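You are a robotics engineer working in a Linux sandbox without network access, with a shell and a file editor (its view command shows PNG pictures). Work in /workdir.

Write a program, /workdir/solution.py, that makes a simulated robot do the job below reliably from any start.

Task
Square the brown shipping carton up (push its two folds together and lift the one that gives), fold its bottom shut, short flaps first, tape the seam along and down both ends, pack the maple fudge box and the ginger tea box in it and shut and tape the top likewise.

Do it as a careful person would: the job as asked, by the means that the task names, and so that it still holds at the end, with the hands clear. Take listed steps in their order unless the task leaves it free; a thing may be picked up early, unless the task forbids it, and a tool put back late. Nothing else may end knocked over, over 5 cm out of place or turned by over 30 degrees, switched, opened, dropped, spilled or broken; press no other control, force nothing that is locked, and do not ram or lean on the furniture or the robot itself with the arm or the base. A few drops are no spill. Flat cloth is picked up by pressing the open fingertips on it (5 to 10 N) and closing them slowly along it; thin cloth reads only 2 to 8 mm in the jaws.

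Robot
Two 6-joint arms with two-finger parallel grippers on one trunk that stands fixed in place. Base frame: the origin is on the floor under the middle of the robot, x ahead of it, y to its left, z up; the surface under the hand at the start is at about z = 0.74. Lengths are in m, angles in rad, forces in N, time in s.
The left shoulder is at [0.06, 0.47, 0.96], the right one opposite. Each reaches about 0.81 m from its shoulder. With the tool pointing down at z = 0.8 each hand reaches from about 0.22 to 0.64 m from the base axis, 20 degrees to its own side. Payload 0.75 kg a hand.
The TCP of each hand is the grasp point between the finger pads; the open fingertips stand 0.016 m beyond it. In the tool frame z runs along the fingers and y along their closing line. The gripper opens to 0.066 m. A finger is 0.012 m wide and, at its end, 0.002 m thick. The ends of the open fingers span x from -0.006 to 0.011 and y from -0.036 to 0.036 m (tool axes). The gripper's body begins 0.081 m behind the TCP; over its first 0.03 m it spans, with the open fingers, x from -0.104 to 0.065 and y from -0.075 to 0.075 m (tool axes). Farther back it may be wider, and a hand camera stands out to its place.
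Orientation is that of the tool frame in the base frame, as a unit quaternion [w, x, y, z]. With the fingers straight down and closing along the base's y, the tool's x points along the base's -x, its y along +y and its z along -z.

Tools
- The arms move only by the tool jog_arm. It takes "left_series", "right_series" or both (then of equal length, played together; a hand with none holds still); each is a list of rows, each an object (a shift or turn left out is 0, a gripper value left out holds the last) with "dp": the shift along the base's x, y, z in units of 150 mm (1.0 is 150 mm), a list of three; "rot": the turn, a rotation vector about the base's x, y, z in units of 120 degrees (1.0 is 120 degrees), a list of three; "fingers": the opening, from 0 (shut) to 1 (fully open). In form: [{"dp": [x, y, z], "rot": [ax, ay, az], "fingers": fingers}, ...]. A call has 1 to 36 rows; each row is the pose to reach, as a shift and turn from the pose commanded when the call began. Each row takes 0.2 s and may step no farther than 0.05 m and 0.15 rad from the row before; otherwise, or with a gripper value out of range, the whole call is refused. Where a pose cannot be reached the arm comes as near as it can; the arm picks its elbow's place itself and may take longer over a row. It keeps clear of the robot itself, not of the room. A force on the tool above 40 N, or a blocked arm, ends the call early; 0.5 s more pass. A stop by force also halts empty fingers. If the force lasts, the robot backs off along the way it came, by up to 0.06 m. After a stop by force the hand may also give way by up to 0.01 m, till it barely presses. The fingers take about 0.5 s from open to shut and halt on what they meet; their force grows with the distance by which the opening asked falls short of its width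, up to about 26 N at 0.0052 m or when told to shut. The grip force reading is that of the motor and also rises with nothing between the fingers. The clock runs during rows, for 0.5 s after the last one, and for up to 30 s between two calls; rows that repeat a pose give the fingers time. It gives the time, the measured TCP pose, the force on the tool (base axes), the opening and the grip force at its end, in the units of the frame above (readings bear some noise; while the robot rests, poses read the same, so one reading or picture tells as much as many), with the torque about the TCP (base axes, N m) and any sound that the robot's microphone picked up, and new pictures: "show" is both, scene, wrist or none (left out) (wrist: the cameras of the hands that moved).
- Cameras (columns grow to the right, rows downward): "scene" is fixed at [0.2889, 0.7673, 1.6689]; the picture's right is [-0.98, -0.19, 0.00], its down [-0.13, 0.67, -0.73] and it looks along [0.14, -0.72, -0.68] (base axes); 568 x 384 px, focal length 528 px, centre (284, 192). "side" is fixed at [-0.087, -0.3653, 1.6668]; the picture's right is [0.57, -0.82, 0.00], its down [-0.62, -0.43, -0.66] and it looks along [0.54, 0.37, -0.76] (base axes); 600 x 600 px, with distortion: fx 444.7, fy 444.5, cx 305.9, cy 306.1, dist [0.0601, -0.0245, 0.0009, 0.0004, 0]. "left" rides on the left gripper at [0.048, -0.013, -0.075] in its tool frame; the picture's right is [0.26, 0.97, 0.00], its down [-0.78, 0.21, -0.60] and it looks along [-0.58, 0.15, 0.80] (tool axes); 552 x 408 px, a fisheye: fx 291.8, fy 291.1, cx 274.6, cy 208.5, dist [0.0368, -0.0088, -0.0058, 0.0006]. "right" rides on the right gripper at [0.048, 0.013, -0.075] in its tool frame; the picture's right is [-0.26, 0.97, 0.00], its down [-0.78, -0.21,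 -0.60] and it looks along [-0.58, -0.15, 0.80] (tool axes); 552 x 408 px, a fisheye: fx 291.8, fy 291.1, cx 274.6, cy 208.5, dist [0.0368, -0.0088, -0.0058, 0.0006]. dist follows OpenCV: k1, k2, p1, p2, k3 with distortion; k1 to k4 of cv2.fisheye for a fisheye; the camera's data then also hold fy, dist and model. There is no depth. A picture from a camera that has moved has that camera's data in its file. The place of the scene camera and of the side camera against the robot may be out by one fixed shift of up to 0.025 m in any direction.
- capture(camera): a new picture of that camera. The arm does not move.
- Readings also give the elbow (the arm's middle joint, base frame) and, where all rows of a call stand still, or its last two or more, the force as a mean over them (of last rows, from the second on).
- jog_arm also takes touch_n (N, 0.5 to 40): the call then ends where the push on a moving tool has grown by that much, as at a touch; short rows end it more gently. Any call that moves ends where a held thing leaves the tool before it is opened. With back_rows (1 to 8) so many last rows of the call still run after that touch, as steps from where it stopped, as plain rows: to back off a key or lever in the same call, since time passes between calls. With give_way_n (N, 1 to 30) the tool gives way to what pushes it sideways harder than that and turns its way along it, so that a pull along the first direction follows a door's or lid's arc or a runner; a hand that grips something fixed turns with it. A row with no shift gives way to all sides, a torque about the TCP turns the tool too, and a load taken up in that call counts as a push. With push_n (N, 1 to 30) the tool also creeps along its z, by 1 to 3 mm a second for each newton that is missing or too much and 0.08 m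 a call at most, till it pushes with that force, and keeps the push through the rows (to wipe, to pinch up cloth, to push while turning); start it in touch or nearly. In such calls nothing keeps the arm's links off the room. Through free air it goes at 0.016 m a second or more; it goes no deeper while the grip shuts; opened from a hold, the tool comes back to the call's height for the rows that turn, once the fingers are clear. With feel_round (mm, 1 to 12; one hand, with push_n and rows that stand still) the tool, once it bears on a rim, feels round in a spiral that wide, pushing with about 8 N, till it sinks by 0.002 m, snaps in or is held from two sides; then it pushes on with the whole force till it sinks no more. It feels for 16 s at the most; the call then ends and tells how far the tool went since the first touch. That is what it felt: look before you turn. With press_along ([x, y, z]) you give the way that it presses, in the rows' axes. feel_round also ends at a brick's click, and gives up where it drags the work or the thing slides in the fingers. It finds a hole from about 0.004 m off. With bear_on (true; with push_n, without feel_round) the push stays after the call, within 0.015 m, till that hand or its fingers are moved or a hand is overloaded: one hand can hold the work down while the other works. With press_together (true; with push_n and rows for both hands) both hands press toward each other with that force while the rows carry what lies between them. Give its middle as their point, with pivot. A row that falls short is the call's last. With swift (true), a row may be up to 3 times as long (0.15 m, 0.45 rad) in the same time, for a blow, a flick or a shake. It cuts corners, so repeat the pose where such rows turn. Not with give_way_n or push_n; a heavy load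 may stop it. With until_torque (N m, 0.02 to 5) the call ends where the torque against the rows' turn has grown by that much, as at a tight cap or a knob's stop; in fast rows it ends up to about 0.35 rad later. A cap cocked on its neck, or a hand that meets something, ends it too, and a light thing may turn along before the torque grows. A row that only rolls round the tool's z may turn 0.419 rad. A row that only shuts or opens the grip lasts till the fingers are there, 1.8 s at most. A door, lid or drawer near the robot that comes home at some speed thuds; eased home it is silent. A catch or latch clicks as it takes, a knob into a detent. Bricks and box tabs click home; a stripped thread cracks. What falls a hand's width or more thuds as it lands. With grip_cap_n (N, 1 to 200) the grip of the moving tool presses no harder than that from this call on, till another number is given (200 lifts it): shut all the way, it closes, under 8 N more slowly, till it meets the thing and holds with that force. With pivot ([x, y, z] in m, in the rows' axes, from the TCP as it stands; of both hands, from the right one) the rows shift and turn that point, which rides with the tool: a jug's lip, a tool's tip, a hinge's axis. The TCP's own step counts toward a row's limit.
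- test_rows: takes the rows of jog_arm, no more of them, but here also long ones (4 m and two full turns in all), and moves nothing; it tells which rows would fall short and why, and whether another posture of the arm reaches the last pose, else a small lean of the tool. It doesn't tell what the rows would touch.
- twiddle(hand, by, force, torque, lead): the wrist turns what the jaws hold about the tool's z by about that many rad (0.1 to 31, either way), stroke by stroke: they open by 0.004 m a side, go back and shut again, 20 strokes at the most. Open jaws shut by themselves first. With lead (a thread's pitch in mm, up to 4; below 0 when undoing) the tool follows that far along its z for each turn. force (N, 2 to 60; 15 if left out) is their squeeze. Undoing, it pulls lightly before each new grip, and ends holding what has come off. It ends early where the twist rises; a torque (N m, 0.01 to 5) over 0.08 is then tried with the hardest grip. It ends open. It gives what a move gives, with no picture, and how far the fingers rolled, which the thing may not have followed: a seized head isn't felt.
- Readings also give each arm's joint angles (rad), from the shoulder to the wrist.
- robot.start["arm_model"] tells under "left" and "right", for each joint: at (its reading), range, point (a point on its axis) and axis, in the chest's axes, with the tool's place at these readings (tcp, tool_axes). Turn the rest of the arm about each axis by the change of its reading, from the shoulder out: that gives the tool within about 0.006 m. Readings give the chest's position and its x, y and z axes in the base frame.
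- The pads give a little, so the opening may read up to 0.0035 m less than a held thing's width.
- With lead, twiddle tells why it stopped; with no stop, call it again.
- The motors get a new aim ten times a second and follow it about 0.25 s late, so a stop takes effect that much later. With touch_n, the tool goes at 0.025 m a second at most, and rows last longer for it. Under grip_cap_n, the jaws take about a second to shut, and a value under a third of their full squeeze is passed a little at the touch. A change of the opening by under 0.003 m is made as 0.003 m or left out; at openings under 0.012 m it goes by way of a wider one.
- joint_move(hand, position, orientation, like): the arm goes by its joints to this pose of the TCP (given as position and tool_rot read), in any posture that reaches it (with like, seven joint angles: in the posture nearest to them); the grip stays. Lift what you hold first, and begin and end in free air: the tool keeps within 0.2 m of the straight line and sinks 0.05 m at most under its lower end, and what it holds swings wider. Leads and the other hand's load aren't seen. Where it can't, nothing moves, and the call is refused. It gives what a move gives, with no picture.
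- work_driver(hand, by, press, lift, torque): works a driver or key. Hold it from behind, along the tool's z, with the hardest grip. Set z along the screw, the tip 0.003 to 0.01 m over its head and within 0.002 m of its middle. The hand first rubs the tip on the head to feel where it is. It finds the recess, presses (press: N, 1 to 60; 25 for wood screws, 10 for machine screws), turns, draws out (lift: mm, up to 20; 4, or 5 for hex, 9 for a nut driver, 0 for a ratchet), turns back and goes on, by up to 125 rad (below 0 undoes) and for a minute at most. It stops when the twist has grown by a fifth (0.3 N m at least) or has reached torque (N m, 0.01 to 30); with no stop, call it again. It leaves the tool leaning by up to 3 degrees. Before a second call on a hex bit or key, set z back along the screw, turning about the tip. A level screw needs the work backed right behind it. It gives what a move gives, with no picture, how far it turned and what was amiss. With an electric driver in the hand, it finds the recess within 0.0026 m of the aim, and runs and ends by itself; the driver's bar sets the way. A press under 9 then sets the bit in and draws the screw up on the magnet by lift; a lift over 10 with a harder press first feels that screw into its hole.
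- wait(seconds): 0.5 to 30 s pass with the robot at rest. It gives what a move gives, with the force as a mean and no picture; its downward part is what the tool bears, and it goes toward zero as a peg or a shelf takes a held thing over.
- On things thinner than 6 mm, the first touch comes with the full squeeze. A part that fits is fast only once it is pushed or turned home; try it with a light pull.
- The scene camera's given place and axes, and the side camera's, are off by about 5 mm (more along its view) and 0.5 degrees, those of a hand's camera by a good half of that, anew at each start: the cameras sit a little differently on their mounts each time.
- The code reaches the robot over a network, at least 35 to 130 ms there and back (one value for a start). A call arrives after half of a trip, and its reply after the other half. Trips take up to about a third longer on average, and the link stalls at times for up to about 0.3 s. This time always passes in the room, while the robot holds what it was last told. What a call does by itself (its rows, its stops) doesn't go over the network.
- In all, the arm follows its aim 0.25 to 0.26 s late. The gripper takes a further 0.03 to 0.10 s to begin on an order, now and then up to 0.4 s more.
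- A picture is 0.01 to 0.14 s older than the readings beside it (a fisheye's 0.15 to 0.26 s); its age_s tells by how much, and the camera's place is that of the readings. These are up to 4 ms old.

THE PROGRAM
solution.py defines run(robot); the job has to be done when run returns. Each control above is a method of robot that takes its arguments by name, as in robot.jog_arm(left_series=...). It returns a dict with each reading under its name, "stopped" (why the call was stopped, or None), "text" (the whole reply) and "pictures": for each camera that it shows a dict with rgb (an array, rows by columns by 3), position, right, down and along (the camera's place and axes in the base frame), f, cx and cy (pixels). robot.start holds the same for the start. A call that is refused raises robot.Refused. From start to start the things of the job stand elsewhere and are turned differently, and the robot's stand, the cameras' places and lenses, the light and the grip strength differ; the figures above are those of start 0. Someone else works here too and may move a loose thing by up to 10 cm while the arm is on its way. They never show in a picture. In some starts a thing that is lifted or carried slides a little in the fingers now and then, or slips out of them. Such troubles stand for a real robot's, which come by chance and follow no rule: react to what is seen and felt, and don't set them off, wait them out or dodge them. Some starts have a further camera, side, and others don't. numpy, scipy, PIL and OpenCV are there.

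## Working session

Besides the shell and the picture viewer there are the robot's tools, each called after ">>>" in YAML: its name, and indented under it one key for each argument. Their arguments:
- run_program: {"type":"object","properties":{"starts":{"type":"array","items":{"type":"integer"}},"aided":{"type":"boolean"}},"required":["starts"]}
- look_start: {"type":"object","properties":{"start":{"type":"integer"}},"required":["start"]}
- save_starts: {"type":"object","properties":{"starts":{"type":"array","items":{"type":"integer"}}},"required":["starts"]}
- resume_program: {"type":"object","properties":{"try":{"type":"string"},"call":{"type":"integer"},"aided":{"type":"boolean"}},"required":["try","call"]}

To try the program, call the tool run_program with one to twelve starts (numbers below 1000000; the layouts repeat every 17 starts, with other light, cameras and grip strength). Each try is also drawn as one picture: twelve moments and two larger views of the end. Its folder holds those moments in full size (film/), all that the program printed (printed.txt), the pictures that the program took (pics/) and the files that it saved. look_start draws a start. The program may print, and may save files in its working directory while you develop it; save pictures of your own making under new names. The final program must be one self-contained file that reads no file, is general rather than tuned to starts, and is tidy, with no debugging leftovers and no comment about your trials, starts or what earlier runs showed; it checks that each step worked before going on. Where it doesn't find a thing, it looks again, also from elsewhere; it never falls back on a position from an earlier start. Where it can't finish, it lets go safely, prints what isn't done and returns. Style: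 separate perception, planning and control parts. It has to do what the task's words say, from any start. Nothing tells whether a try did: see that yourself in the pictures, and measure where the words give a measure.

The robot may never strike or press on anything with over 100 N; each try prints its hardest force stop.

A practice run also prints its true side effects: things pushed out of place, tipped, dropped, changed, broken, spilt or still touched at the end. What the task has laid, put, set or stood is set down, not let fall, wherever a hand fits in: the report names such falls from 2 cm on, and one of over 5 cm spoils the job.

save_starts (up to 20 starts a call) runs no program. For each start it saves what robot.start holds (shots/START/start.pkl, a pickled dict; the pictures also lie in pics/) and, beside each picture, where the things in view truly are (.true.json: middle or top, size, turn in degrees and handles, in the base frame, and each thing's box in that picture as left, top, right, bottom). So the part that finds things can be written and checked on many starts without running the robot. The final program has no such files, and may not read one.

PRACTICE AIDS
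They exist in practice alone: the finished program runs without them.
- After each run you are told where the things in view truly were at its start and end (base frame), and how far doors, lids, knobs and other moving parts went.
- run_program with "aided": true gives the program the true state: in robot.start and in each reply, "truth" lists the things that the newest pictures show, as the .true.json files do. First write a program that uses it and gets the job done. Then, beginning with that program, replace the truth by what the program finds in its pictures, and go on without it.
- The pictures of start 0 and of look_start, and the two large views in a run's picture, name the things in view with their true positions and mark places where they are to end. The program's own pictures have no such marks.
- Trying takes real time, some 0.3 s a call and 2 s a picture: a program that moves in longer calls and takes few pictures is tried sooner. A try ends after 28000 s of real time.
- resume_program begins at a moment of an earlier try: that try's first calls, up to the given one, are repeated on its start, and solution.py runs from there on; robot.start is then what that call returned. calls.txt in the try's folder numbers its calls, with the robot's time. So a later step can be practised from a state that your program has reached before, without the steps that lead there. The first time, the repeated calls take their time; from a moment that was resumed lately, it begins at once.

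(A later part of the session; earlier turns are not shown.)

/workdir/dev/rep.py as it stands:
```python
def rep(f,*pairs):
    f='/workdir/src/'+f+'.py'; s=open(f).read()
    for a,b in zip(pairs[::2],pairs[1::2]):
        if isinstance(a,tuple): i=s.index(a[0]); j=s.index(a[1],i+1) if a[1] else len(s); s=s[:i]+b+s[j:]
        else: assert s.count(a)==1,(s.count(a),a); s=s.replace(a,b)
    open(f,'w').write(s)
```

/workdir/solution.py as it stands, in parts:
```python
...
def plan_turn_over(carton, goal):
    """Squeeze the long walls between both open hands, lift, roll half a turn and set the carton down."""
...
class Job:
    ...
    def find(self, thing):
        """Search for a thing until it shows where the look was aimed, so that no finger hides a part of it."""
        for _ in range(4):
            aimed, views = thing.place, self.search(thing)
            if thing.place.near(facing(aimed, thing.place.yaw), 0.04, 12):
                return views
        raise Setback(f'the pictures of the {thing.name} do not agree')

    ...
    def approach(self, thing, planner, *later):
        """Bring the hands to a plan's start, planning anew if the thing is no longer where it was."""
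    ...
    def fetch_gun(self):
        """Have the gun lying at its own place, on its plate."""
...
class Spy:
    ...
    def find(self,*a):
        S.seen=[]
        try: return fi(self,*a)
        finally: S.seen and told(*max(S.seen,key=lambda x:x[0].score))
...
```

>>> resume_program:
  try: "077_start14"
  call: 509
  aided: true

```text
start 14: the program ran to its end; ended at 3296 s after 757 calls; force stops 1, the hardest at 40 N; side effects: parcel gun on the floor; picture: runs/078_start14/film.png
truly, at the start (base frame, m): brown shipping carton middle [0.47, -0.025, 0.742], turned -90.0 degrees; maple fudge box middle [0.441, 0.257, 0.78], turned 108.0 degrees; brown shipping carton inside top [0.425, -0.025, 0.818], turned -90.0 degrees; ginger tea box middle [0.552, 0.293, 0.779], turned 108.0 degrees; brown shipping carton back bottom flap middle [0.381, -0.175, 0.751], turned to 0.0 degrees (shut 90.0, open 0.0); brown shipping carton front bottom flap middle [0.381, -0.025, 0.742], turned to 0.0 degrees (shut 90.0, open 0.0); brown shipping carton left bottom flap middle [0.385, 0.01, 0.748], turned to 0.0 degrees (shut 90.0, open 0.0); brown shipping carton back wall middle [0.47, -0.175, 0.751], turned to 178.0 degrees (shut 90.0, open 0.0); brown shipping carton left wall middle [0.47, 0.01, 0.748], turned to 2.0 degrees (shut 90.0, open 0.0); brown shipping carton back top flap middle [0.559, -0.175, 0.751], turned to 0.0 degrees (shut 90.0, open 0.0); brown shipping carton front top flap middle [0.559, -0.025, 0.742], turned to 0.0 degrees (shut 90.0, open 0.0); brown shipping carton left top flap middle [0.555, 0.01, 0.748], turned to 0.0 degrees (shut 90.0, open 0.0); treat tray middle [0.5, 0.276, 0.745], turned 108.0 degrees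; red tape gun middle [0.51, -0.419, 0.769], turned 0.0 degrees
truly, at the end (base frame, m): brown shipping carton middle [0.424, -0.143, 0.792], turned 173.0 degrees; maple fudge box middle [0.434, -0.037, 0.783], turned 174.0 degrees; brown shipping carton inside top [0.433, -0.067, 0.748], turned 173.0 degrees; ginger tea box middle [0.425, -0.099, 0.782], turned 173.0 degrees; brown shipping carton front top flap middle [0.428, -0.106, 0.843], turned to 90.2 degrees (shut 90.0, open 0.0); brown shipping carton left top flap middle [0.504, -0.077, 0.839], turned to 90.0 degrees (shut 90.0, open 0.0); brown shipping carton right top flap middle [0.358, -0.057, 0.839], turned to 90.0 degrees (shut 90.0, open 0.0); brown shipping carton back top flap middle [0.434, -0.028, 0.843], turned to 90.3 degrees (shut 90.0, open 0.0); brown shipping carton left wall middle [0.542, -0.081, 0.792], turned to 88.3 degrees (shut 90.0, open 0.0); brown shipping carton right wall middle [0.32, -0.053, 0.792], turned to 88.3 degrees (shut 90.0, open 0.0); brown shipping carton front bottom flap middle [0.428, -0.106, 0.742], turned to 90.0 degrees (shut 90.0, open 0.0); brown shipping carton back wall middle [0.439, 0.009, 0.792], turned to 91.7 degrees (shut 90.0, open 0.0); brown shipping carton left bottom flap middle [0.504, -0.077, 0.745], turned to 89.7 degrees (shut 90.0, open 0.0); brown shipping carton back bottom flap middle [0.434, -0.028, 0.742], turned to 90.0 degrees (shut 90.0, open 0.0); treat tray middle [0.504, 0.286, 0.745], turned 109.0 degrees
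truly, parts that move: brown shipping carton back bottom flap turns from 90 (shut) to 0 (open) degrees: 0 at the start, -5.3 to 90.3 on the way, 90 at the end; brown shipping carton front bottom flap turns from 90 (shut) to 0 (open) degrees: 0 at the start, -0.3 to 90.3 on the way, 90 at the end; brown shipping carton left bottom flap turns from 90 (shut) to 0 (open) degrees: 0 at the start, 0 to 100.5 on the way, 89.7 at the end; brown shipping carton back wall turns from 90 (shut) to 0 (open) degrees: 178 at the start, 45 to 178 on the way, 91.7 at the end; brown shipping carton left wall turns from 90 (shut) to 0 (open) degrees: 2 at the start, 2 to 135 on the way, 88.3 at the end; brown shipping carton back top flap turns from 90 (shut) to 0 (open) degrees: 0 at the start, -6.5 to 90.3 on the way, 90.3 at the end; brown shipping carton front top flap turns from 90 (shut) to 0 (open) degrees: 0 at the start, -1.4 to 90.3 on the way, 90.2 at the end; brown shipping carton left top flap turns from 90 (shut) to 0 (open) degrees: 0 at the start, 0 to 92.5 on the way, 90 at the end
```

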